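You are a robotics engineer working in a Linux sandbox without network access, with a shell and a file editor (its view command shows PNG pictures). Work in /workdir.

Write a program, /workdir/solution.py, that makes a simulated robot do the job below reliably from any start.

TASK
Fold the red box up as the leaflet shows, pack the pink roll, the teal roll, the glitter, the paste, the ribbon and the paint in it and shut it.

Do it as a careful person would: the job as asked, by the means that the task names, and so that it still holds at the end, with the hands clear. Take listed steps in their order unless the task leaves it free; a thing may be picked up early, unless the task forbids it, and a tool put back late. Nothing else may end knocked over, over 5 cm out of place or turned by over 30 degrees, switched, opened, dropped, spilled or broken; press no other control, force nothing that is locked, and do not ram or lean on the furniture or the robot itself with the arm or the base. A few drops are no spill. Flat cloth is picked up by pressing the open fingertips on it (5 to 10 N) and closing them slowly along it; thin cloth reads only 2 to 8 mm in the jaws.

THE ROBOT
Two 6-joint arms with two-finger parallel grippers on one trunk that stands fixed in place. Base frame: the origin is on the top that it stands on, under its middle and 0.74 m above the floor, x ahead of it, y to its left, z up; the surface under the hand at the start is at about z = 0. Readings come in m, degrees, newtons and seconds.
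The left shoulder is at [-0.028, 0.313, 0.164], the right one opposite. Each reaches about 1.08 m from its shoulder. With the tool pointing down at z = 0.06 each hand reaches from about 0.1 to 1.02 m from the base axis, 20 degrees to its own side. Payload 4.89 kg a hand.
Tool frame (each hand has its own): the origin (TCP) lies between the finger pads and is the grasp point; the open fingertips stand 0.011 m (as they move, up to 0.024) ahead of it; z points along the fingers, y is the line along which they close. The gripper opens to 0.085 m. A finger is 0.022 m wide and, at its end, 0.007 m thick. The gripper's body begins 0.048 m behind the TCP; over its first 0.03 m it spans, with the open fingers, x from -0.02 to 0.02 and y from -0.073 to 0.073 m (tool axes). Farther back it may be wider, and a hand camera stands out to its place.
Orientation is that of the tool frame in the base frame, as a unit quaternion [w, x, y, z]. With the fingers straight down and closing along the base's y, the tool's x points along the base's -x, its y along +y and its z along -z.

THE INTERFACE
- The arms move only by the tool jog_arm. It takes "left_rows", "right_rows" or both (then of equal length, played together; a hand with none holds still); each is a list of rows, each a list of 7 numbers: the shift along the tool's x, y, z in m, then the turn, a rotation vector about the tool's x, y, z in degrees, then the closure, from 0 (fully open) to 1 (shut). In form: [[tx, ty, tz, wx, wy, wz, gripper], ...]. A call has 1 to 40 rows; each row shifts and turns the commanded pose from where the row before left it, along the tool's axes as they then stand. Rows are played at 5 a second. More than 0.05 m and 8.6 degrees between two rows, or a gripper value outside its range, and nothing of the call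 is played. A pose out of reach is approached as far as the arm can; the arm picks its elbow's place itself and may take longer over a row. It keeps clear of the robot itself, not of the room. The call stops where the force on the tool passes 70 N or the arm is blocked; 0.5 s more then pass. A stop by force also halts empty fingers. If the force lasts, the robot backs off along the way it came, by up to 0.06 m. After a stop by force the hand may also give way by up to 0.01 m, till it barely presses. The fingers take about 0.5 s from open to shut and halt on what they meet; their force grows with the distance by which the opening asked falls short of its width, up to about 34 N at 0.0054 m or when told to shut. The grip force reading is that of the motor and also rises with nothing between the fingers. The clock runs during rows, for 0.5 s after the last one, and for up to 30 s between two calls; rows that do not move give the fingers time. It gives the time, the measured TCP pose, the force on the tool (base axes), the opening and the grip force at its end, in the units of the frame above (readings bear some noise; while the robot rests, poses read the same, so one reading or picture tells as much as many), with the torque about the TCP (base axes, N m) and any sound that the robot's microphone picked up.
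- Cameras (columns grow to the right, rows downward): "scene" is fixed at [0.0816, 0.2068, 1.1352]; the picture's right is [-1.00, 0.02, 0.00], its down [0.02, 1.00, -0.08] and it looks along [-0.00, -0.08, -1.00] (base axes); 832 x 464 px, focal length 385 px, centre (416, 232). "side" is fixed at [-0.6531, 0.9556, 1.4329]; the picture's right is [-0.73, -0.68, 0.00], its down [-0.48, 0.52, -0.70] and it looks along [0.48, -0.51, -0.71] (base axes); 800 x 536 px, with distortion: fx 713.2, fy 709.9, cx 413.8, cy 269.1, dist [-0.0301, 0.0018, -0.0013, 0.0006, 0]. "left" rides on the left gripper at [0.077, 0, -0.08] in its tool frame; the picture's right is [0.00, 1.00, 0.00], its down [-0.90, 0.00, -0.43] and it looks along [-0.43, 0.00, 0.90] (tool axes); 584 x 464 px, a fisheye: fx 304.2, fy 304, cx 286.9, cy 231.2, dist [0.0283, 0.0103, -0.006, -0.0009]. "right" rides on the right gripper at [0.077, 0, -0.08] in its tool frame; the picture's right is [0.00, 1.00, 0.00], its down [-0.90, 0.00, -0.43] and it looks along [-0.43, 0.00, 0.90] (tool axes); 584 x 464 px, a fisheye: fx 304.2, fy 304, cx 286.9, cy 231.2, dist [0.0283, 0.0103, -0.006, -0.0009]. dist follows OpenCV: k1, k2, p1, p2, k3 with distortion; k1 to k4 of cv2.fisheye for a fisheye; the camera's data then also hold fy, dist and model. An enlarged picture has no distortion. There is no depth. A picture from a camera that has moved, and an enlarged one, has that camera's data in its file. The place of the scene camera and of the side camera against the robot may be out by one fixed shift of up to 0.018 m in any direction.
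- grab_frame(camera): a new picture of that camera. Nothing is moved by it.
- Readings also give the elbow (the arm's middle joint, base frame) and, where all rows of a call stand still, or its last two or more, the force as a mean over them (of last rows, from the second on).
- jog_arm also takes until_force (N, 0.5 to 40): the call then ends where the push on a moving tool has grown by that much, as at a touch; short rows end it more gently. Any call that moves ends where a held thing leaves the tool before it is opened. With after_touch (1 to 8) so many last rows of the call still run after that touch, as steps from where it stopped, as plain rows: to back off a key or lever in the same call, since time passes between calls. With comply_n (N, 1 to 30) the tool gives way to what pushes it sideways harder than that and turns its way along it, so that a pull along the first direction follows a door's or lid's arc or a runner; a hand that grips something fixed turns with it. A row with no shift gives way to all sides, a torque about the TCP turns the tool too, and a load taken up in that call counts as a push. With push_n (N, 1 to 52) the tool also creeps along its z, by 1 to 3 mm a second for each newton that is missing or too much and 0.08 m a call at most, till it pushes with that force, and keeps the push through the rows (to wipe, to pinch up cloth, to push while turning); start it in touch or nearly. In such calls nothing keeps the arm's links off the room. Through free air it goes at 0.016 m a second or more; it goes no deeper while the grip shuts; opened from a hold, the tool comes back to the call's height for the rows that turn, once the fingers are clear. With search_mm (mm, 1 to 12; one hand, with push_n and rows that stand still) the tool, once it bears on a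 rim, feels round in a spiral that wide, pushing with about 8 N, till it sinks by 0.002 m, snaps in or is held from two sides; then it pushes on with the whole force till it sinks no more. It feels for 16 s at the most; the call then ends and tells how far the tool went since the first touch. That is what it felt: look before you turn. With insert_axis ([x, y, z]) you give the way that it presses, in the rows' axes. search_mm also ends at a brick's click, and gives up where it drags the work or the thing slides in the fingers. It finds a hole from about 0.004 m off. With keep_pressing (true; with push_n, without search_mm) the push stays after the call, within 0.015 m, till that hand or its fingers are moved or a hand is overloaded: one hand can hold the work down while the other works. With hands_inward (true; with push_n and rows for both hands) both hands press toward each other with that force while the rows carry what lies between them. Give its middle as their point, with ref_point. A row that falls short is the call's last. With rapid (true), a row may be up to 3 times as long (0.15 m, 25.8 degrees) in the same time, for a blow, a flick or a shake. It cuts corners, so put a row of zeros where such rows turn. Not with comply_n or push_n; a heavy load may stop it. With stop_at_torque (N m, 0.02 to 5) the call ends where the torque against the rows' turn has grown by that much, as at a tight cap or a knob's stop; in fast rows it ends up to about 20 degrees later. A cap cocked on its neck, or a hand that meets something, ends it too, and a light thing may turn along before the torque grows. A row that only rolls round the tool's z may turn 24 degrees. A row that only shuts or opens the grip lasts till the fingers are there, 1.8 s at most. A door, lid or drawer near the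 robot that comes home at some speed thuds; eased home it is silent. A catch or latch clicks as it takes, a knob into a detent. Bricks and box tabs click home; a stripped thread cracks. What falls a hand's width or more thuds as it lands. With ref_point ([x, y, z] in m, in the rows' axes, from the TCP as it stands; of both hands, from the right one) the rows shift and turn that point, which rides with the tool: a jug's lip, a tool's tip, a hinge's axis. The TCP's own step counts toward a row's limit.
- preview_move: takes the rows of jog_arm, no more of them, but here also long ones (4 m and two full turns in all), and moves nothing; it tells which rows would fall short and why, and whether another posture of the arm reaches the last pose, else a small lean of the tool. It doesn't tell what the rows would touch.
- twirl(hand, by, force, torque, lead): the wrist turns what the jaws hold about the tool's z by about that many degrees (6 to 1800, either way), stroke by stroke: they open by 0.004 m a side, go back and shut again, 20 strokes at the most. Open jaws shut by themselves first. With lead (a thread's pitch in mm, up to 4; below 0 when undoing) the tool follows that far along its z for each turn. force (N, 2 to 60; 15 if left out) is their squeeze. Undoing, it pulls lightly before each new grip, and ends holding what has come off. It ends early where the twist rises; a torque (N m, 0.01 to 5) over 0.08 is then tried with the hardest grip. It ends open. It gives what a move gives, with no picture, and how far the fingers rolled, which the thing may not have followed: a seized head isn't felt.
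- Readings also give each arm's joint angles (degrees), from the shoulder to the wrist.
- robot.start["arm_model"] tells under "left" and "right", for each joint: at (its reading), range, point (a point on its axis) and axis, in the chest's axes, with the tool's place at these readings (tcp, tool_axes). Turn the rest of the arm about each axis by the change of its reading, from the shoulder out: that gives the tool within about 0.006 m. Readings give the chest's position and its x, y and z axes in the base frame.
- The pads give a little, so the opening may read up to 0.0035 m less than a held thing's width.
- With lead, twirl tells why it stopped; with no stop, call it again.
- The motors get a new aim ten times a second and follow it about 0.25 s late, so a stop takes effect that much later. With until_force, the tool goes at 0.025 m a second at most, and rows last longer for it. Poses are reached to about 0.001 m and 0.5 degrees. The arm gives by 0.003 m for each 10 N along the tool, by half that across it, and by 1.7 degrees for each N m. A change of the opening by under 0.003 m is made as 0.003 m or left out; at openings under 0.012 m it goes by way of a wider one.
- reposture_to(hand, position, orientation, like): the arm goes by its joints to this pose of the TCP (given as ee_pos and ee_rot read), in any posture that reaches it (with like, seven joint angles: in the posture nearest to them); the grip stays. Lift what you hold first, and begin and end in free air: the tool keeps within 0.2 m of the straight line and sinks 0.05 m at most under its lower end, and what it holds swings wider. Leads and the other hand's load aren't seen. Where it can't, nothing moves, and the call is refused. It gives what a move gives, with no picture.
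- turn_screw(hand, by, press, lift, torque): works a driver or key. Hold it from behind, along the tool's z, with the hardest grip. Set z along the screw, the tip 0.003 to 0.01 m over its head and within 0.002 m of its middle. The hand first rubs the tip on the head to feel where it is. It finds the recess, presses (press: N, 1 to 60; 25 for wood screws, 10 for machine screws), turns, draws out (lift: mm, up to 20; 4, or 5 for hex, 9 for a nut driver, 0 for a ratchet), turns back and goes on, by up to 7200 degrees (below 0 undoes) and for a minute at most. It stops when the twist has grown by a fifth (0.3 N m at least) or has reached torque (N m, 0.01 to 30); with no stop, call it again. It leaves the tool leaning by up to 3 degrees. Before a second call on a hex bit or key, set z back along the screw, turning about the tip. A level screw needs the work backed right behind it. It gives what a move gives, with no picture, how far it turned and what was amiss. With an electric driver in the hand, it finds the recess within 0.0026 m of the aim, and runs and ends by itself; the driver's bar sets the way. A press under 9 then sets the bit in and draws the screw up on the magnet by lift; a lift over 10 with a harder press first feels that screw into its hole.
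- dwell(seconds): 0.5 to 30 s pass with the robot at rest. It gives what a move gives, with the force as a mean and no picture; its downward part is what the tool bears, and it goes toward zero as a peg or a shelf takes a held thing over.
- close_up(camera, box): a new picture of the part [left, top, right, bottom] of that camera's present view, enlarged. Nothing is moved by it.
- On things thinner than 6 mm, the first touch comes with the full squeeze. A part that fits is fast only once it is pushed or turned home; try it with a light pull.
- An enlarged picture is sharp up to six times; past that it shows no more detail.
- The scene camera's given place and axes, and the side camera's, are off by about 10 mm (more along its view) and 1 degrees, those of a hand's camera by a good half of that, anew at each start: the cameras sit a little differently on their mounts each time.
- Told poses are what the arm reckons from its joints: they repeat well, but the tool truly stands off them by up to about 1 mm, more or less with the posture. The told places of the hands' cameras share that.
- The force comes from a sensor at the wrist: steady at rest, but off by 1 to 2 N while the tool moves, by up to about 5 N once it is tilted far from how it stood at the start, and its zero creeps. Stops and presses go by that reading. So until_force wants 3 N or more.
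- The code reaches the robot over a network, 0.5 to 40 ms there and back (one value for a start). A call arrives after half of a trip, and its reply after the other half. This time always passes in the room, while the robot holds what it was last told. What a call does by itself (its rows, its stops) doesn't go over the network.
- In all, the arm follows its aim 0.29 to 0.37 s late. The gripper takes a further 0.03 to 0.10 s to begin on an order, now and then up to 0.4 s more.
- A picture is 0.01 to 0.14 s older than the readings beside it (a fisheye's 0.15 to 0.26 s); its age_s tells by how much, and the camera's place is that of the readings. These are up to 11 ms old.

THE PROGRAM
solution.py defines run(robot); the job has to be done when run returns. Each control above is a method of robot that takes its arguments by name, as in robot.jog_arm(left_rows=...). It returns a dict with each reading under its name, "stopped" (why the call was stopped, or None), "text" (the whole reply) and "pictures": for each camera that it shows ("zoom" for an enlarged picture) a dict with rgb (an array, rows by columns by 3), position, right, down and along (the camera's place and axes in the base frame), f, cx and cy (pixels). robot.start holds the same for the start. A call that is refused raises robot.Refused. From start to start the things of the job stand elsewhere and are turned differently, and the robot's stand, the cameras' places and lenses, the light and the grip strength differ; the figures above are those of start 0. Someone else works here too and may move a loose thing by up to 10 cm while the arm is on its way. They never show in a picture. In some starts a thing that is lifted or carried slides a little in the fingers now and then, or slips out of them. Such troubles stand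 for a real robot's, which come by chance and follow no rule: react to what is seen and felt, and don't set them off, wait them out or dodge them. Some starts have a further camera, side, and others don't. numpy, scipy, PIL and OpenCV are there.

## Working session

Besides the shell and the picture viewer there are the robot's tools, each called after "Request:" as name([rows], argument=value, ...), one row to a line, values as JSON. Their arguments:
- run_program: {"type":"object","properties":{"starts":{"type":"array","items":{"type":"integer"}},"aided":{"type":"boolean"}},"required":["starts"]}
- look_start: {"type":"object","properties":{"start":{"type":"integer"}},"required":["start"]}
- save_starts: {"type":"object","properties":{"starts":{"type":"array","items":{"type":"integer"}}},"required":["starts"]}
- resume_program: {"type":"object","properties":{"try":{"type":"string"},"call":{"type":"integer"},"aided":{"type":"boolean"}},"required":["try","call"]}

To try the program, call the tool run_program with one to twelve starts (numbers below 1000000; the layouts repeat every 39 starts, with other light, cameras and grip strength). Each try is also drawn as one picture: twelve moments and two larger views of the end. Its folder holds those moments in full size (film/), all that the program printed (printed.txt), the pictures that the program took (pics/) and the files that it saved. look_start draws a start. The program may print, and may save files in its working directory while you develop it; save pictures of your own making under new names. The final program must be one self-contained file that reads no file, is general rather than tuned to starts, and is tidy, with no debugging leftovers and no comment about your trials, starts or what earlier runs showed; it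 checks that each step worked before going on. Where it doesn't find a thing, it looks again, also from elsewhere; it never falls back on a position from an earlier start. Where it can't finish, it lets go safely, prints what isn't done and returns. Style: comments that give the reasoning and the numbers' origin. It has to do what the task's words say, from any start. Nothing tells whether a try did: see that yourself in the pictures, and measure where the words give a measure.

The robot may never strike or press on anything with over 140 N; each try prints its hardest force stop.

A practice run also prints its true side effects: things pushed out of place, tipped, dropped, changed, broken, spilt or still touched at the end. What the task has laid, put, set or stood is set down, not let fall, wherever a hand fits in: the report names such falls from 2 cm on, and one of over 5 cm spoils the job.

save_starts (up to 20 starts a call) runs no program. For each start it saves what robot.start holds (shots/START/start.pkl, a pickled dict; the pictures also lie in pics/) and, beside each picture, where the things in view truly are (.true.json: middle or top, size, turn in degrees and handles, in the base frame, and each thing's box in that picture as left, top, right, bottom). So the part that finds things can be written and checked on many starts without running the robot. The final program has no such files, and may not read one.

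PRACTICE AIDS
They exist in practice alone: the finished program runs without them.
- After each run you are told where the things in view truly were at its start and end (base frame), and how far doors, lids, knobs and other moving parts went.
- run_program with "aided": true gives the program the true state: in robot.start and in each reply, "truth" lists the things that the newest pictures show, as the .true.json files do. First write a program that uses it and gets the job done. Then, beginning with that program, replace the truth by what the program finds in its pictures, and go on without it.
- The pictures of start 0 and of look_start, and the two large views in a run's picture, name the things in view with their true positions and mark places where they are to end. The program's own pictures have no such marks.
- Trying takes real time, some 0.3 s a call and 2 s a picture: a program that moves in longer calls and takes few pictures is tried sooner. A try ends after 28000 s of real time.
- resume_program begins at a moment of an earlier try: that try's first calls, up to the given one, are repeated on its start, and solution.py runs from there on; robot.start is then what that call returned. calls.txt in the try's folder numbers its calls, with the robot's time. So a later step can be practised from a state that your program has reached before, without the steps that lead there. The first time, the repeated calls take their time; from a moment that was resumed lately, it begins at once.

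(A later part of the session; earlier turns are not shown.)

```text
truly, at the start (base frame, m): red box middle [0.167, 0.087, 0.002], turned -111.0 degrees; roll middle [0.079, -0.134, 0.017], turned -95.0 degrees; red box inside top [0.168, 0.086, 0.003], turned -111.0 degrees; roll middle [0.072, -0.21, 0.017], turned -95.0 degrees; glitter middle [0.151, -0.141, 0.018], turned -95.0 degrees; paste middle [0.144, -0.216, 0.018], turned -95.0 degrees; ribbon middle [0.222, -0.148, 0.017], turned -95.0 degrees; paint middle [0.215, -0.223, 0.017], turned -95.0 degrees; red box lid flap middle [0.425, -0.012, 0.002], turned to 0.0 degrees (shut 90.0, open 0.0); red box lid middle [0.344, 0.02, 0.002], turned to 0.0 degrees (shut 90.0, open 0.0); red box left lid wing middle [0.383, 0.113, 0.002], turned to 0.0 degrees (shut 90.0, open 0.0); red box right lid wing middle [0.311, -0.076, 0.002], turned to 0.0 degrees (shut 90.0, open 0.0); red box back wall middle [0.258, 0.052, 0.002], turned to -0.0 degrees (shut 90.0, open 0.0); board of kit goods middle [0.147, -0.179, 0.004], turned -95.0 degrees; red box left back ear middle [0.297, 0.157, 0.002], turned to 0.0 degrees (shut 90.0, open 0.0); red box right back ear middle [0.217, -0.052, 0.002], turned to 0.0 degrees (shut 90.0, open 0.0)
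truly, at the end (base frame, m): red box middle [0.262, 0.062, 0.002], turned -98.0 degrees; roll middle [0.271, 0.117, 0.012], turned -133.0 degrees; red box inside top [0.263, 0.061, 0.003], turned -98.0 degrees; roll middle [0.255, 0.005, 0.012], turned -58.0 degrees; glitter middle [0.231, 0.095, 0.013], turned -88.0 degrees; paste middle [0.224, 0.039, 0.013], turned -89.0 degrees; ribbon middle [0.309, 0.088, 0.012], turned -89.0 degrees; paint middle [0.303, 0.028, 0.012], turned -99.0 degrees; red box right lid wing middle [0.255, -0.021, 0.031], turned to 87.9 degrees (shut 90.0, open 0.0); red box right side middle [0.249, -0.024, 0.027], turned to 89.6 degrees (shut 90.0, open 0.0); red box right back ear middle [0.321, -0.006, 0.027], turned to 89.7 degrees (shut 90.0, open 0.0); red box wall top middle [0.194, 0.071, 0.053], turned to 81.6 degrees (shut 90.0, open 0.0); red box lid middle [0.269, 0.061, 0.05], turned to 94.4 degrees (shut 90.0, open 0.0); red box right front ear middle [0.186, 0.014, 0.027], turned to 89.6 degrees (shut 90.0, open 0.0); red box back wall middle [0.334, 0.051, 0.027], turned to 87.7 degrees (shut 90.0, open 0.0); red box inner wall middle [0.197, 0.071, 0.028], turned to 98.7 degrees (shut 90.0, open 0.0)
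truly, parts that move: red box lid flap turns from 90 (shut) to 0 (open) degrees: 0 at the start, -21.3 to 99.4 on the way, 83.9 at the end; red box lid turns from 90 (shut) to 0 (open) degrees: 0 at the start, -0.1 to 94.5 on the way, 94.4 at the end; red box left lid wing turns from 90 (shut) to 0 (open) degrees: 0 at the start, 0 to 149.3 on the way, 86.1 at the end; red box right lid wing turns from 90 (shut) to 0 (open) degrees: 0 at the start, -0.1 to 148.4 on the way, 87.9 at the end; red box back wall turns from 90 (shut) to 0 (open) degrees: -0 at the start, -0 to 87.7 on the way, 87.7 at the end; red box left back ear turns from 90 (shut) to 0 (open) degrees: 0 at the start, -0.5 to 154 on the way, 87.3 at the end; red box right back ear turns from 90 (shut) to 0 (open) degrees: 0 at the start, -12.8 to 154.9 on the way, 89.7 at the end; red box right side turns from 90 (shut) to 0 (open) degrees: -0 at the start, -0 to 140.8 on the way, 89.6 at the end
The box is folded, packed and shut.

start 50: the program ran to its end; ended at 539 s after 247 calls; force stops 0; side effects: none; picture: runs/054_start50/film.png
truly, at the start (base frame, m): red box middle [0.144, 0.075, 0.002], turned -84.0 degrees; roll middle [0.063, -0.135, 0.017], turned -98.0 degrees; red box inside top [0.146, 0.075, 0.003], turned -84.0 degrees; roll middle [0.052, -0.21, 0.017], turned -98.0 degrees; glitter middle [0.135, -0.146, 0.018], turned -98.0 degrees; paste middle [0.124, -0.221, 0.018], turned -98.0 degrees; ribbon middle [0.206, -0.156, 0.017], turned -98.0 degrees; paint middle [0.195, -0.231, 0.017], turned -98.0 degrees; crimper leaflet middle [0.634, -0.15, 0.633], turned -90.0 degrees; red box right lid wing middle [0.346, -0.004, 0.002], turned to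 0.0 degrees (shut 90.0, open 0.0); red box right back ear middle [0.253, -0.026, 0.002], turned to 0.0 degrees (shut 90.0, open 0.0); red box lid middle [0.332, 0.096, 0.002], turned to 0.0 degrees (shut 90.0, open 0.0); red box lid flap middle [0.419, 0.106, 0.002], turned to 0.0 degrees (shut 90.0, open 0.0); red box back wall middle [0.241, 0.086, 0.002], turned to -0.0 degrees (shut 90.0, open 0.0); red box right side middle [0.156, -0.036, 0.002], turned to -0.0 degrees (shut 90.0, open 0.0); red box left lid wing middle [0.324, 0.197, 0.002], turned to 0.0 degrees (shut 90.0, open 0.0)
truly, at the end (base frame, m): red box middle [0.263, 0.063, 0.002], turned -96.0 degrees; roll middle [0.269, 0.118, 0.012], turned -137.0 degrees; red box inside top [0.265, 0.063, 0.003], turned -96.0 degrees; roll middle [0.256, 0.01, 0.012], turned -45.0 degrees; glitter middle [0.231, 0.097, 0.013], turned -105.0 degrees; paste middle [0.226, 0.04, 0.013], turned -105.0 degrees; ribbon middle [0.308, 0.092, 0.012], turned -105.0 degrees; paint middle [0.306, 0.032, 0.012], turned -96.0 degrees; red box right lid wing middle [0.258, -0.02, 0.03], turned to 88.0 degrees (shut 90.0, open 0.0); red box right side middle [0.253, -0.023, 0.027], turned to 89.7 degrees (shut 90.0, open 0.0); red box right back ear middle [0.324, -0.002, 0.027], turned to 89.5 degrees (shut 90.0, open 0.0); red box wall top middle [0.195, 0.071, 0.053], turned to 83.5 degrees (shut 90.0, open 0.0); red box lid middle [0.27, 0.062, 0.05], turned to 94.7 degrees (shut 90.0, open 0.0); red box right front ear middle [0.188, 0.014, 0.027], turned to 89.6 degrees (shut 90.0, open 0.0); red box back wall middle [0.335, 0.055, 0.027], turned to 87.7 degrees (shut 90.0, open 0.0); red box inner wall middle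 [0.198, 0.071, 0.028], turned to 96.9 degrees (shut 90.0, open 0.0)
truly, parts that move: red box right lid wing turns from 90 (shut) to 0 (open) degrees: 0 at the start, -0.1 to 148.4 on the way, 88 at the end; red box right back ear turns from 90 (shut) to 0 (open) degrees: 0 at the start, -8.9 to 154.6 on the way, 89.5 at the end; red box lid turns from 90 (shut) to 0 (open) degrees: 0 at the start, -0.1 to 94.7 on the way, 94.7 at the end; red box lid flap turns from 90 (shut) to 0 (open) degrees: 0 at the start, -21.2 to 99.3 on the way, 83.5 at the end; red box back wall turns from 90 (shut) to 0 (open) degrees: -0 at the start, -0 to 87.7 on the way, 87.7 at the end; red box right side turns from 90 (shut) to 0 (open) degrees: -0 at the start, -0 to 138.9 on the way, 89.7 at the end; red box left lid wing turns from 90 (shut) to 0 (open) degrees: 0 at the start, -0.3 to 149.1 on the way, 86 at the end; red box left back ear turns from 90 (shut) to 0 (open) degrees: 0 at the start, -0.5 to 152.7 on the way, 86.8 at the end
The box is folded, packed and shut.

start 51: the program ran to its end; ended at 609 s after 283 calls; force stops 0; side effects: none; picture: runs/054_start51/film.png
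truly, at the start (base frame, m): red box middle [0.189, 0.1, 0.002], turned -97.0 degrees; roll middle [0.07, -0.141, 0.017], turned -97.0 degrees; red box inside top [0.19, 0.1, 0.003], turned -97.0 degrees; roll middle [0.061, -0.216, 0.017], turned -97.0 degrees; glitter middle [0.141, -0.149, 0.018], turned -97.0 degrees; paste middle [0.133, -0.224, 0.018], turned -97.0 degrees; ribbon middle [0.213, -0.157, 0.017], turned -97.0 degrees; paint middle [0.204, -0.233, 0.017], turned -97.0 degrees; red box right lid wing middle [0.367, -0.025, 0.002], turned to 0.0 degrees (shut 90.0, open 0.0); red box right back ear middle [0.27, -0.023, 0.002], turned to 0.0 degrees (shut 90.0, open 0.0); red box lid middle [0.376, 0.076, 0.002], turned to 0.0 degrees (shut 90.0, open 0.0); red box lid flap middle [0.463, 0.065, 0.002], turned to 0.0 degrees (shut 90.0, open 0.0); red box back wall middle [0.285, 0.088, 0.002], turned to -0.0 degrees (shut 90.0, open 0.0)
truly, at the end (base frame, m): red box middle [0.262, 0.062, 0.002], turned -98.0 degrees; roll middle [0.274, 0.117, 0.012], turned -120.0 degrees; red box inside top [0.264, 0.061, 0.003], turned -98.0 degrees; roll middle [0.256, 0.004, 0.012], turned -54.0 degrees; glitter middle [0.231, 0.093, 0.013], turned -89.0 degrees; paste middle [0.224, 0.038, 0.013], turned -89.0 degrees; ribbon middle [0.309, 0.089, 0.012], turned -90.0 degrees; paint middle [0.303, 0.028, 0.012], turned -98.0 degrees; red box right lid wing middle [0.255, -0.021, 0.031], turned to 87.9 degrees (shut 90.0, open 0.0); red box right side middle [0.25, -0.024, 0.027], turned to 89.6 degrees (shut 90.0, open 0.0); red box right back ear middle [0.322, -0.006, 0.027], turned to 89.7 degrees (shut 90.0, open 0.0); red box wall top middle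 [0.195, 0.072, 0.053], turned to 81.3 degrees (shut 90.0, open 0.0); red box lid middle [0.269, 0.061, 0.05], turned to 94.3 degrees (shut 90.0, open 0.0); red box right front ear middle [0.186, 0.015, 0.027], turned to 89.6 degrees (shut 90.0, open 0.0); red box back wall middle [0.334, 0.051, 0.027], turned to 87.7 degrees (shut 90.0, open 0.0); red box inner wall middle [0.198, 0.071, 0.028], turned to 98.2 degrees (shut 90.0, open 0.0)
truly, parts that move: red box right lid wing turns from 90 (shut) to 0 (open) degrees: 0 at the start, -0.3 to 147.3 on the way, 87.9 at the end; red box right back ear turns from 90 (shut) to 0 (open) degrees: 0 at the start, -14.9 to 155.3 on the way, 89.7 at the end; red box lid turns from 90 (shut) to 0 (open) degrees: 0 at the start, -0.1 to 94.3 on the way, 94.3 at the end; red box lid flap turns from 90 (shut) to 0 (open) degrees: 0 at the start, -18.5 to 99.3 on the way, 85 at the end; red box back wall turns from 90 (shut) to 0 (open) degrees: -0 at the start, -0 to 87.7 on the way, 87.7 at the end; red box right side turns from 90 (shut) to 0 (open) degrees: -0 at the start, -0 to 141.8 on the way, 89.6 at the end; red box left back ear turns from 90 (shut) to 0 (open) degrees: 0 at the start, -0.5 to 153.3 on the way, 86.6 at the end; red box right front ear turns from 90 (shut) to 0 (open) degrees: -0 at the start, -14.9 to 140 on the way, 89.6 at the end
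trying again: the inner wall is not under the finger
The box is folded, packed and shut.

start 52: the program ran to its end; ended at 624 s after 275 calls; force stops 0; side effects: none; picture: runs/054_start52/film.png
truly, at the start (base frame, m): red box middle [0.173, 0.078, 0.002], turned -106.0 degrees; roll middle [0.056, -0.154, 0.017], turned -82.0 degrees; red box inside top [0.175, 0.077, 0.003], turned -106.0 degrees; roll middle [0.067, -0.229, 0.017], turned -82.0 degrees; glitter middle [0.127, -0.144, 0.018], turned -82.0 degrees; paste middle [0.138, -0.219, 0.018], turned -82.0 degrees; ribbon middle [0.199, -0.134, 0.017], turned -82.0 degrees; paint middle [0.209, -0.209, 0.017], turned -82.0 degrees; red box lid middle [0.355, 0.026, 0.002], turned to 0.0 degrees (shut 90.0, open 0.0); red box lid flap middle [0.44, 0.003, 0.002], turned to 0.0 degrees (shut 90.0, open 0.0); red box right lid wing middle [0.331, -0.072, 0.002], turned to 0.0 degrees (shut 90.0, open 0.0); red box left lid wing middle [0.386, 0.123, 0.002], turned to 0.0 degrees (shut 90.0, open 0.0); red box back wall middle [0.267, 0.051, 0.002], turned to -0.0 degrees (shut 90.0, open 0.0); crimper leaflet middle [0.634, -0.15, 0.633], turned -90.0 degrees; red box right back ear middle [0.236, -0.056, 0.002], turned to 0.0 degrees (shut 90.0, open 0.0); red box left back ear middle [0.297, 0.159, 0.002], turned to 0.0 degrees (shut 90.0, open 0.0)
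truly, at the end (base frame, m): red box middle [0.263, 0.064, 0.002], turned -97.0 degrees; roll middle [0.27, 0.119, 0.012], turned -134.0 degrees; red box inside top [0.264, 0.064, 0.003], turned -97.0 degrees; roll middle [0.256, 0.009, 0.012], turned -59.0 degrees; glitter middle [0.23, 0.098, 0.013], turned -74.0 degrees; paste middle [0.225, 0.041, 0.013], turned -74.0 degrees; ribbon middle [0.309, 0.093, 0.012], turned -65.0 degrees; paint middle [0.305, 0.032, 0.012], turned -98.0 degrees; red box right lid wing middle [0.257, -0.018, 0.03], turned to 88.0 degrees (shut 90.0, open 0.0); red box right side middle [0.251, -0.022, 0.027], turned to 89.8 degrees (shut 90.0, open 0.0); red box right back ear middle [0.323, -0.002, 0.027], turned to 89.5 degrees (shut 90.0, open 0.0); red box wall top middle [0.195, 0.073, 0.053], turned to 83.0 degrees (shut 90.0, open 0.0); red box lid middle [0.27, 0.063, 0.049], turned to 95.1 degrees (shut 90.0, open 0.0); red box right front ear middle [0.187, 0.016, 0.027], turned to 89.6 degrees (shut 90.0, open 0.0); red box back wall middle [0.335, 0.055, 0.027], turned to 87.7 degrees (shut 90.0, open 0.0); red box inner wall middle [0.198, 0.073, 0.028], turned to 97.4 degrees (shut 90.0, open 0.0)
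truly, parts that move: red box lid turns from 90 (shut) to 0 (open) degrees: 0 at the start, -0.6 to 95.1 on the way, 95.1 at the end; red box lid flap turns from 90 (shut) to 0 (open) degrees: 0 at the start, -22.9 to 99.9 on the way, 83.1 at the end; red box right lid wing turns from 90 (shut) to 0 (open) degrees: 0 at the start, 0 to 148.6 on the way, 88 at the end; red box left lid wing turns from 90 (shut) to 0 (open) degrees: 0 at the start, -0.1 to 149.9 on the way, 86.5 at the end; red box back wall turns from 90 (shut) to 0 (open) degrees: -0 at the start, -0 to 87.7 on the way, 87.7 at the end; red box right back ear turns from 90 (shut) to 0 (open) degrees: 0 at the start, -12.1 to 156.3 on the way, 89.5 at the end; red box left back ear turns from 90 (shut) to 0 (open) degrees: 0 at the start, -3.8 to 155 on the way, 87.9 at the end; red box right side turns from 90 (shut) to 0 (open) degrees: -0 at the start, -0 to 140.4 on the way, 89.8 at the end
trying again: the front wall is not in the fingers
The box is folded, packed and shut.

start 53: the program ran to its end; ended at 740 s after 302 calls; force stops 0; side effects: none; picture: runs/054_start53/film.png
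truly, at the start (base frame, m): red box middle [0.17, 0.096, 0.002], turned -84.0 degrees; roll middle [0.064, -0.144, 0.017], turned -90.0 degrees; red box inside top [0.172, 0.097, 0.003], turned -84.0 degrees; roll middle [0.065, -0.22, 0.017], turned -90.0 degrees; glitter middle [0.136, -0.143, 0.018], turned -90.0 degrees; paste middle [0.137, -0.219, 0.018], turned -90.0 degrees; ribbon middle [0.208, -0.143, 0.017], turned -90.0 degrees; paint middle [0.209, -0.219, 0.017], turned -90.0 degrees; crimper leaflet middle [0.634, -0.15, 0.633], turned -90.0 degrees; red box right lid wing middle [0.372, 0.015, 0.002], turned to 0.0 degrees (shut 90.0, open 0.0); red box right back ear middle [0.278, -0.005, 0.002], turned to 0.0 degrees (shut 90.0, open 0.0); red box lid middle [0.358, 0.116, 0.002], turned to 0.0 degrees (shut 90.0, open 0.0); red box lid flap middle [0.445, 0.124, 0.002], turned to 0.0 degrees (shut 90.0, open 0.0); red box back wall middle [0.267, 0.106, 0.002], turned to -0.0 degrees (shut 90.0, open 0.0); red box right side middle [0.181, -0.015, 0.002], turned to -0.0 degrees (shut 90.0, open 0.0); doll leaflet middle [0.634, 0.3, 0.633], turned -90.0 degrees
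truly, at the end (base frame, m): red box middle [0.269, 0.054, 0.002], turned -98.0 degrees; roll middle [0.061, -0.146, 0.017], turned -88.0 degrees; red box inside top [0.27, 0.053, 0.003], turned -98.0 degrees; roll middle [0.065, -0.22, 0.017], turned -90.0 degrees; glitter middle [0.137, -0.143, 0.018], turned -91.0 degrees; paste middle [0.137, -0.219, 0.018], turned -90.0 degrees; ribbon middle [0.208, -0.143, 0.017], turned -90.0 degrees; paint middle [0.209, -0.219, 0.017], turned -90.0 degrees; board of kit goods middle [0.137, -0.181, 0.004], turned -90.0 degrees; red box lid flap middle [0.484, 0.023, 0.133], turned to 55.6 degrees (shut 90.0, open 0.0); red box right front ear middle [0.193, 0.006, 0.028], turned to 89.6 degrees (shut 90.0, open 0.0); red box right lid wing middle [0.412, -0.051, 0.09], turned to 84.9 degrees (shut 90.0, open 0.0); red box lid middle [0.433, 0.03, 0.073], turned to -0.7 degrees (shut 90.0, open 0.0); red box right side middle [0.257, -0.032, 0.027], turned to 89.1 degrees (shut 90.0, open 0.0); red box left lid wing middle [0.435, 0.114, 0.09], turned to 85.2 degrees (shut 90.0, open 0.0); red box wall top middle [0.201, 0.063, 0.053], turned to 88.1 degrees (shut 90.0, open 0.0)
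truly, parts that move: red box right lid wing turns from 90 (shut) to 0 (open) degrees: 0 at the start, -0.1 to 147.3 on the way, 84.9 at the end; red box right back ear turns from 90 (shut) to 0 (open) degrees: 0 at the start, -9.3 to 155.3 on the way, 88.3 at the end; red box lid turns from 90 (shut) to 0 (open) degrees: 0 at the start, -0.7 to 3.6 on the way, -0.7 at the end; red box lid flap turns from 90 (shut) to 0 (open) degrees: 0 at the start, -22.8 to 101.3 on the way, 55.6 at the end; red box back wall turns from 90 (shut) to 0 (open) degrees: -0 at the start, -0 to 37.5 on the way, 37.5 at the end; red box right side turns from 90 (shut) to 0 (open) degrees: -0 at the start, -0 to 139.1 on the way, 89.1 at the end; red box right front ear turns from 90 (shut) to 0 (open) degrees: -0 at the start, -9.4 to 141 on the way, 89.6 at the end; red box left back ear turns from 90 (shut) to 0 (open) degrees: 0 at the start, -0.5 to 152.6 on the way, 86.7 at the end
trying again: the front wall is not in the fingers
trying again: an arm was stopped: it fell short
trying again: an arm was stopped: stopped in row 13 (left hand): the force on the tool changed by as much as was asked; the commanded pose now lies on the row's line, as far along as the tool got
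trying again: the box has moved or the pink roll is lost
trying again: the box has moved or the pink roll is lost
trying again: the box has moved or the pink roll is lost
trying again: the box has moved or the pink roll is lost
trying again: the box has moved or the pink roll is lost
trying again: the box has moved or the pink roll is lost
trying again: the box has moved or the pink roll is lost
Not done: packing the pink roll (it did not work in 8 tries), packing the teal roll, packing the glitter, packing the paste, packing the ribbon, packing the paint, shutting the lid

start 54: the program ran to its end; ended at 546 s after 250 calls; force stops 0; side effects: none; picture: runs/054_start54/film.png
truly, at the start (base frame, m): red box middle [0.151, 0.084, 0.002], turned -103.0 degrees; roll middle [0.078, -0.143, 0.017], turned -95.0 degrees; red box inside top [0.153, 0.084, 0.003], turned -103.0 degrees; roll middle [0.072, -0.219, 0.017], turned -95.0 degrees; glitter middle [0.15, -0.149, 0.018], turned -95.0 degrees; paste middle [0.144, -0.224, 0.018], turned -95.0 degrees; ribbon middle [0.222, -0.154, 0.017], turned -95.0 degrees; paint middle [0.216, -0.23, 0.017], turned -95.0 degrees; red box right lid wing middle [0.316, -0.057, 0.002], turned to 0.0 degrees (shut 90.0, open 0.0); red box lid flap middle [0.421, 0.023, 0.002], turned to 0.0 degrees (shut 90.0, open 0.0); red box lid middle [0.335, 0.043, 0.002], turned to 0.0 degrees (shut 90.0, open 0.0); red box right back ear middle [0.221, -0.046, 0.002], turned to 0.0 degrees (shut 90.0, open 0.0); red box back wall middle [0.246, 0.063, 0.002], turned to -0.0 degrees (shut 90.0, open 0.0); red box left lid wing middle [0.361, 0.141, 0.002], turned to 0.0 degrees (shut 90.0, open 0.0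); crimper leaflet middle [0.634, -0.15, 0.633], turned -90.0 degrees; red box left back ear middle [0.27, 0.172, 0.002], turned to 0.0 degrees (shut 90.0, open 0.0)
truly, at the end (base frame, m): red box middle [0.264, 0.062, 0.002], turned -98.0 degrees; roll middle [0.274, 0.119, 0.012], turned -132.0 degrees; red box inside top [0.266, 0.062, 0.003], turned -98.0 degrees; roll middle [0.257, 0.005, 0.012], turned -73.0 degrees; glitter middle [0.233, 0.097, 0.013], turned -88.0 degrees; paste middle [0.224, 0.041, 0.013], turned -89.0 degrees; ribbon middle [0.309, 0.093, 0.012], turned -88.0 degrees; paint middle [0.303, 0.032, 0.012], turned -98.0 degrees; red box right lid wing middle [0.256, -0.02, 0.031], turned to 87.9 degrees (shut 90.0, open 0.0); red box right side middle [0.251, -0.024, 0.027], turned to 89.6 degrees (shut 90.0, open 0.0); red box right back ear middle [0.323, -0.005, 0.027], turned to 89.7 degrees (shut 90.0, open 0.0); red box wall top middle [0.196, 0.072, 0.053], turned to 82.0 degrees (shut 90.0, open 0.0); red box lid middle [0.271, 0.061, 0.05], turned to 94.3 degrees (shut 90.0, open 0.0); red box right front ear middle [0.188, 0.015, 0.027], turned to 89.6 degrees (shut 90.0, open 0.0); red box back wall middle [0.336, 0.051, 0.027], turned to 87.7 degrees (shut 90.0, open 0.0); red box inner wall middle [0.199, 0.072, 0.028], turned to 98.5 degrees (shut 90.0, open 0.0)
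truly, parts that move: red box right lid wing turns from 90 (shut) to 0 (open) degrees: 0 at the start, 0 to 148.6 on the way, 87.9 at the end; red box lid flap turns from 90 (shut) to 0 (open) degrees: 0 at the start, -21.2 to 99 on the way, 84 at the end; red box lid turns from 90 (shut) to 0 (open) degrees: 0 at the start, -1.1 to 94.3 on the way, 94.3 at the end; red box right back ear turns from 90 (shut) to 0 (open) degrees: 0 at the start, -11.2 to 151.8 on the way, 89.7 at the end; red box back wall turns from 90 (shut) to 0 (open) degrees: -0 at the start, -0 to 87.7 on the way, 87.7 at the end; red box left lid wing turns from 90 (shut) to 0 (open) degrees: 0 at the start, 0 to 148.7 on the way, 85.7 at the end; red box left back ear turns from 90 (shut) to 0 (open) degrees: 0 at the start, -0.5 to 156.2 on the way, 88.5 at the end; red box right side turns from 90 (shut) to 0 (open) degrees: -0 at the start, -0 to 140 on the way, 89.6 at the end
The box is folded, packed and shut.

start 55: the program ran to its end; ended at 635 s after 274 calls; force stops 1, the hardest at 73 N; side effects: none; picture: runs/054_start55/film.png
truly, at the start (base frame, m): red box middle [0.154, 0.094, 0.002], turned -83.0 degrees; roll middle [0.071, -0.129, 0.017], turned -103.0 degrees; red box inside top [0.156, 0.094, 0.003], turned -83.0 degrees; roll middle [0.054, -0.203, 0.017], turned -103.0 degrees; glitter middle [0.141, -0.145, 0.018], turned -103.0 degrees; paste middle [0.124, -0.219, 0.018], turned -103.0 degrees; ribbon middle [0.211, -0.162, 0.017], turned -103.0 degrees; paint middle [0.194, -0.236, 0.017], turned -103.0 degrees; crimper leaflet middle [0.634, -0.15, 0.633], turned -90.0 degrees; red box right lid wing middle [0.357, 0.016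, 0.002], turned to 0.0 degrees (shut 90.0, open 0.0); red box right back ear middle [0.263, -0.006, 0.002], turned to 0.0 degrees (shut 90.0, open 0.0); board of kit goods middle [0.132, -0.182, 0.004], turned -103.0 degrees; red box lid middle [0.342, 0.116, 0.002], turned to 0.0 degrees (shut 90.0, open 0.0); red box lid flap middle [0.429, 0.126, 0.002], turned to 0.0 degrees (shut 90.0, open 0.0); red box back wall middle [0.25, 0.105, 0.002], turned to -0.0 degrees (shut 90.0, open 0.0); red box right side middle [0.167, -0.018, 0.002], turned to -0.0 degrees (shut 90.0, open 0.0)
truly, at the end (base frame, m): red box middle [0.279, -0.108, 0.002], turned -57.0 degrees; roll middle [0.289, -0.13, 0.012], turned -166.0 degrees; red box inside top [0.281, -0.107, 0.003], turned -57.0 degrees; roll middle [0.32, -0.158, 0.012], turned -16.0 degrees; glitter middle [0.258, -0.155, 0.013], turned -32.0 degrees; paste middle [0.287, -0.181, 0.013], turned -47.0 degrees; ribbon middle [0.32, -0.101, 0.012], turned -50.0 degrees; paint middle [0.349, -0.133, 0.012], turned -44.0 degrees; red box lid flap middle [0.43, -0.011, 0.171], turned to 26.7 degrees (shut 90.0, open 0.0); red box lid middle [0.4, -0.03, 0.093], turned to 17.5 degrees (shut 90.0, open 0.0); red box left lid wing middle [0.342, 0.032, 0.105], turned to 86.0 degrees (shut 90.0, open 0.0); red box right lid wing middle [0.434, -0.11, 0.105], turned to 81.2 degrees (shut 90.0, open 0.0); red box back wall middle [0.355, -0.059, 0.019], turned to 41.7 degrees (shut 90.0, open 0.0); red box left back ear middle [0.306, -0.022, 0.028], turned to 88.1 degrees (shut 90.0, open 0.0); red box right back ear middle [0.369, -0.12, 0.028], turned to 88.0 degrees (shut 90.0, open 0.0); red box left side middle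 [0.232, -0.035, 0.027], turned to 88.7 degrees (shut 90.0, open 0.0)
truly, parts that move: red box right lid wing turns from 90 (shut) to 0 (open) degrees: 0 at the start, 0 to 147 on the way, 81.2 at the end; red box right back ear turns from 90 (shut) to 0 (open) degrees: 0 at the start, -11.8 to 155 on the way, 88 at the end; red box lid turns from 90 (shut) to 0 (open) degrees: 0 at the start, -1.1 to 40.6 on the way, 17.5 at the end; red box lid flap turns from 90 (shut) to 0 (open) degrees: 0 at the start, -21.2 to 109.2 on the way, 26.7 at the end; red box back wall turns from 90 (shut) to 0 (open) degrees: -0 at the start, -0 to 69.3 on the way, 41.7 at the end; red box right side turns from 90 (shut) to 0 (open) degrees: -0 at the start, -0 to 140.3 on the way, 88.7 at the end; red box left back ear turns from 90 (shut) to 0 (open) degrees: 0 at the start, -0.6 to 156.1 on the way, 88.1 at the end; red box left lid wing turns from 90 (shut) to 0 (open) degrees: 0 at the start, 0 to 149.5 on the way, 86 at the end
trying again: the box is not as it should be
trying again: an arm was stopped: stopped in row 12 (left hand): the force on the tool changed by as much as was asked; the commanded pose now lies on the row's line, as far along as the tool got
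trying again: an arm was stopped: stopped in row 33 (right hand): the force on the tool passed its limit at 73 N (the readings are from after the stop); the commanded pose is now the measured one
trying again: an arm was stopped: stopped in row 9 (right hand): the held thing left the tool; the commanded pose is now the measured one
trying again: the box is not as it should be
trying again: the box is not as it should be
Not done: shutting the lid (it did not work in 4 tries)

start 56: the program ran to its end; ended at 537 s after 245 calls; force stops 0; side effects: none; picture: runs/054_start56/film.png
truly, at the start (base frame, m): red box middle [0.15, 0.068, 0.002], turned -77.0 degrees; roll middle [0.051, -0.143, 0.017], turned -94.0 degrees; red box inside top [0.151, 0.068, 0.003], turned -77.0 degrees; roll middle [0.045, -0.218, 0.017], turned -94.0 degrees; glitter middle [0.123, -0.148, 0.018], turned -94.0 degrees; paste middle [0.117, -0.224, 0.018], turned -94.0 degrees; ribbon middle [0.195, -0.154, 0.017], turned -94.0 degrees; paint middle [0.189, -0.23, 0.017], turned -94.0 degrees; red box right lid wing middle [0.36, 0.013, 0.002], turned to 0.0 degrees (shut 90.0, open 0.0); red box right back ear middle [0.269, -0.019, 0.002], turned to 0.0 degrees (shut 90.0, open 0.0); red box lid middle [0.334, 0.111, 0.002], turned to 0.0 degrees (shut 90.0, open 0.0); red box lid flap middle [0.419, 0.131, 0.002], turned to 0.0 degrees (shut 90.0, open 0.0); red box back wall middle [0.244, 0.09, 0.002], turned to -0.0 degrees (shut 90.0, open 0.0); red box right side middle [0.175, -0.041, 0.002], turned to -0.0 degrees (shut 90.0, open 0.0); red box left lid wing middle [0.314, 0.21, 0.002], turned to 0.0 degrees (shut 90.0, open 0.0); crimper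 leaflet middle [0.634, -0.15, 0.633], turned -90.0 degrees
truly, at the end (base frame, m): red box middle [0.263, 0.064, 0.002], turned -98.0 degrees; roll middle [0.274, 0.121, 0.012], turned -133.0 degrees; red box inside top [0.264, 0.064, 0.003], turned -98.0 degrees; roll middle [0.257, 0.006, 0.012], turned -42.0 degrees; glitter middle [0.232, 0.096, 0.013], turned -88.0 degrees; paste middle [0.224, 0.04, 0.013], turned -87.0 degrees; ribbon middle [0.308, 0.091, 0.012], turned -88.0 degrees; paint middle [0.302, 0.031, 0.012], turned -98.0 degrees; red box right lid wing middle [0.255, -0.018, 0.031], turned to 87.9 degrees (shut 90.0, open 0.0); red box right side middle [0.25, -0.022, 0.027], turned to 89.6 degrees (shut 90.0, open 0.0); red box right back ear middle [0.322, -0.003, 0.027], turned to 89.6 degrees (shut 90.0, open 0.0); red box wall top middle [0.195, 0.074, 0.053], turned to 83.4 degrees (shut 90.0, open 0.0); red box lid middle [0.27, 0.063, 0.05], turned to 94.3 degrees (shut 90.0, open 0.0); red box right front ear middle [0.187, 0.017, 0.027], turned to 89.6 degrees (shut 90.0, open 0.0); red box back wall middle [0.335, 0.054, 0.027], turned to 87.6 degrees (shut 90.0, open 0.0); red box inner wall middle [0.199, 0.073, 0.028], turned to 95.8 degrees (shut 90.0, open 0.0)
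truly, parts that move: red box right lid wing turns from 90 (shut) to 0 (open) degrees: 0 at the start, 0 to 148.6 on the way, 87.9 at the end; red box right back ear turns from 90 (shut) to 0 (open) degrees: 0 at the start, -13.8 to 154.6 on the way, 89.6 at the end; red box lid turns from 90 (shut) to 0 (open) degrees: 0 at the start, -0.9 to 94.3 on the way, 94.3 at the end; red box lid flap turns from 90 (shut) to 0 (open) degrees: 0 at the start, -22.8 to 99.3 on the way, 85.4 at the end; red box back wall turns from 90 (shut) to 0 (open) degrees: -0 at the start, -0 to 87.6 on the way, 87.6 at the end; red box right side turns from 90 (shut) to 0 (open) degrees: -0 at the start, -0 to 141.3 on the way, 89.6 at the end; red box left lid wing turns from 90 (shut) to 0 (open) degrees: 0 at the start, 0 to 149.8 on the way, 86.4 at the end; red box left back ear turns from 90 (shut) to 0 (open) degrees: 0 at the start, -3.9 to 154.6 on the way, 87.7 at the end
The box is folded, packed and shut.

start 57: the program ran to its end; ended at 552 s after 249 calls; force stops 0; side effects: none; picture: runs/054_start57/film.png
truly, at the start (base frame, m): red box middle [0.176, 0.083, 0.002], turned -104.0 degrees; roll middle [0.046, -0.155, 0.017], turned -79.0 degrees; red box inside top [0.178, 0.082, 0.003], turned -104.0 degrees; roll middle [0.061, -0.23, 0.017], turned -79.0 degrees; glitter middle [0.117, -0.141, 0.018], turned -79.0 degrees; paste middle [0.132, -0.216, 0.018], turned -79.0 degrees; ribbon middle [0.188, -0.127, 0.017], turned -79.0 degrees; paint middle [0.202, -0.202, 0.017], turned -79.0 degrees; red box right lid wing middle [0.338, -0.062, 0.002], turned to 0.0 degrees (shut 90.0, open 0.0); red box lid flap middle [0.444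, 0.016, 0.002], turned to 0.0 degrees (shut 90.0, open 0.0); red box lid middle [0.36, 0.037, 0.002], turned to 0.0 degrees (shut 90.0, open 0.0); red box right back ear middle [0.243, -0.049, 0.002], turned to 0.0 degrees (shut 90.0, open 0.0); red box back wall middle [0.27, 0.059, 0.002], turned to -0.0 degrees (shut 90.0, open 0.0); red box left lid wing middle [0.387, 0.134, 0.002], turned to 0.0 degrees (shut 90.0, open 0.0); crimper leaflet middle [0.634, -0.15, 0.633], turned -90.0 degrees; red box right side middle [0.149, -0.026, 0.002], turned to -0.0 degrees (shut 90.0, open 0.0)
truly, at the end (base frame, m): red box middle [0.262, 0.066, 0.002], turned -98.0 degrees; roll middle [0.272, 0.121, 0.012], turned -132.0 degrees; red box inside top [0.264, 0.066, 0.003], turned -98.0 degrees; roll middle [0.255, 0.01, 0.012], turned -57.0 degrees; glitter middle [0.23, 0.099, 0.013], turned -72.0 degrees; paste middle [0.224, 0.043, 0.013], turned -72.0 degrees; ribbon middle [0.307, 0.094, 0.012], turned -72.0 degrees; paint middle [0.299, 0.034, 0.012], turned 82.0 degrees; red box right lid wing middle [0.255, -0.017, 0.031], turned to 88.0 degrees (shut 90.0, open 0.0); red box right side middle [0.25, -0.02, 0.027], turned to 89.7 degrees (shut 90.0, open 0.0); red box right back ear middle [0.322, -0.001, 0.027], turned to 89.7 degrees (shut 90.0, open 0.0); red box wall top middle [0.195, 0.076, 0.053], turned to 82.5 degrees (shut 90.0, open 0.0); red box lid middle [0.269, 0.065, 0.05], turned to 94.5 degrees (shut 90.0, open 0.0); red box right front ear middle [0.187, 0.019, 0.027], turned to 89.6 degrees (shut 90.0, open 0.0); red box back wall middle [0.334, 0.056, 0.027], turned to 87.7 degrees (shut 90.0, open 0.0); red box inner wall middle [0.198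, 0.075, 0.028], turned to 97.8 degrees (shut 90.0, open 0.0)
truly, parts that move: red box right lid wing turns from 90 (shut) to 0 (open) degrees: 0 at the start, 0 to 147.8 on the way, 88 at the end; red box lid flap turns from 90 (shut) to 0 (open) degrees: 0 at the start, -22.9 to 99.5 on the way, 83.8 at the end; red box lid turns from 90 (shut) to 0 (open) degrees: 0 at the start, -0.1 to 94.5 on the way, 94.5 at the end; red box right back ear turns from 90 (shut) to 0 (open) degrees: 0 at the start, -8.6 to 157 on the way, 89.7 at the end; red box back wall turns from 90 (shut) to 0 (open) degrees: -0 at the start, -0 to 87.7 on the way, 87.7 at the end; red box left lid wing turns from 90 (shut) to 0 (open) degrees: 0 at the start, -0.2 to 149.3 on the way, 86.2 at the end; red box right side turns from 90 (shut) to 0 (open) degrees: -0 at the start, -0 to 138.8 on the way, 89.7 at the end; red box left back ear turns from 90 (shut) to 0 (open) degrees: 0 at the start, -0.5 to 152.3 on the way, 86.3 at the end
The box is folded, packed and shut.
```

```bash
cd /workdir && ls && wc -l p*.py && cat lg.sh && ls runs/054_start53 | head -30
```

```text
__pycache__
at.sh
bak51
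build.py
cam.py
chk.py
dev.py
devlog.py
dry.py
dry2.py
dry3.py
dry4.py
ed.py
env.py
geo.py
half2.py
kin.py
lg.sh
lib.py
log.txt
map.py
mont.py
mount1.pkl
obst.py
old_sol_030.py
p1_base.py
p2_arms.py
p3_tray.py
p4_lid.py
p5_goods.py
p6_run.py
pics
runs
s1.py
s2.py
s3.py
s4.py
s4b.py
s5.py
s6.py
s7.py
s8.py
s9.py
shots
solution.py
start0
steps.py
summ.py
t0.py
t1.py
t2.py
t3.py
t4.py
t_geo.py
t_vis.py
te.py
tl.py
ts.py
tv.py
vis.py
wp.py
  294 p1_base.py
  197 p2_arms.py
  406 p3_tray.py
  171 p4_lid.py
  220 p5_goods.py
   38 p6_run.py
 1326 total
#!/bin/sh
sed 's/ \(Rb\|Lb\|Lf\|Rf\|Ls\|Rs\)=[0-9]*\(\[[-0-9]*\]\)\?//g' | cut -c1-${1:-180}
calls.txt
film
film.png
log.txt
pics
printed.txt
solution.py
state_103.pkl
state_109.pkl
state_122.pkl
state_125.pkl
state_135.pkl
state_138.pkl
state_14.pkl
state_154.pkl
state_157.pkl
state_17.pkl
state_172.pkl
state_177.pkl
state_184.pkl
state_187.pkl
state_194.pkl
state_2.pkl
state_206.pkl
state_216.pkl
state_220.pkl
state_230.pkl
state_234.pkl
state_244.pkl
state_248.pkl
```

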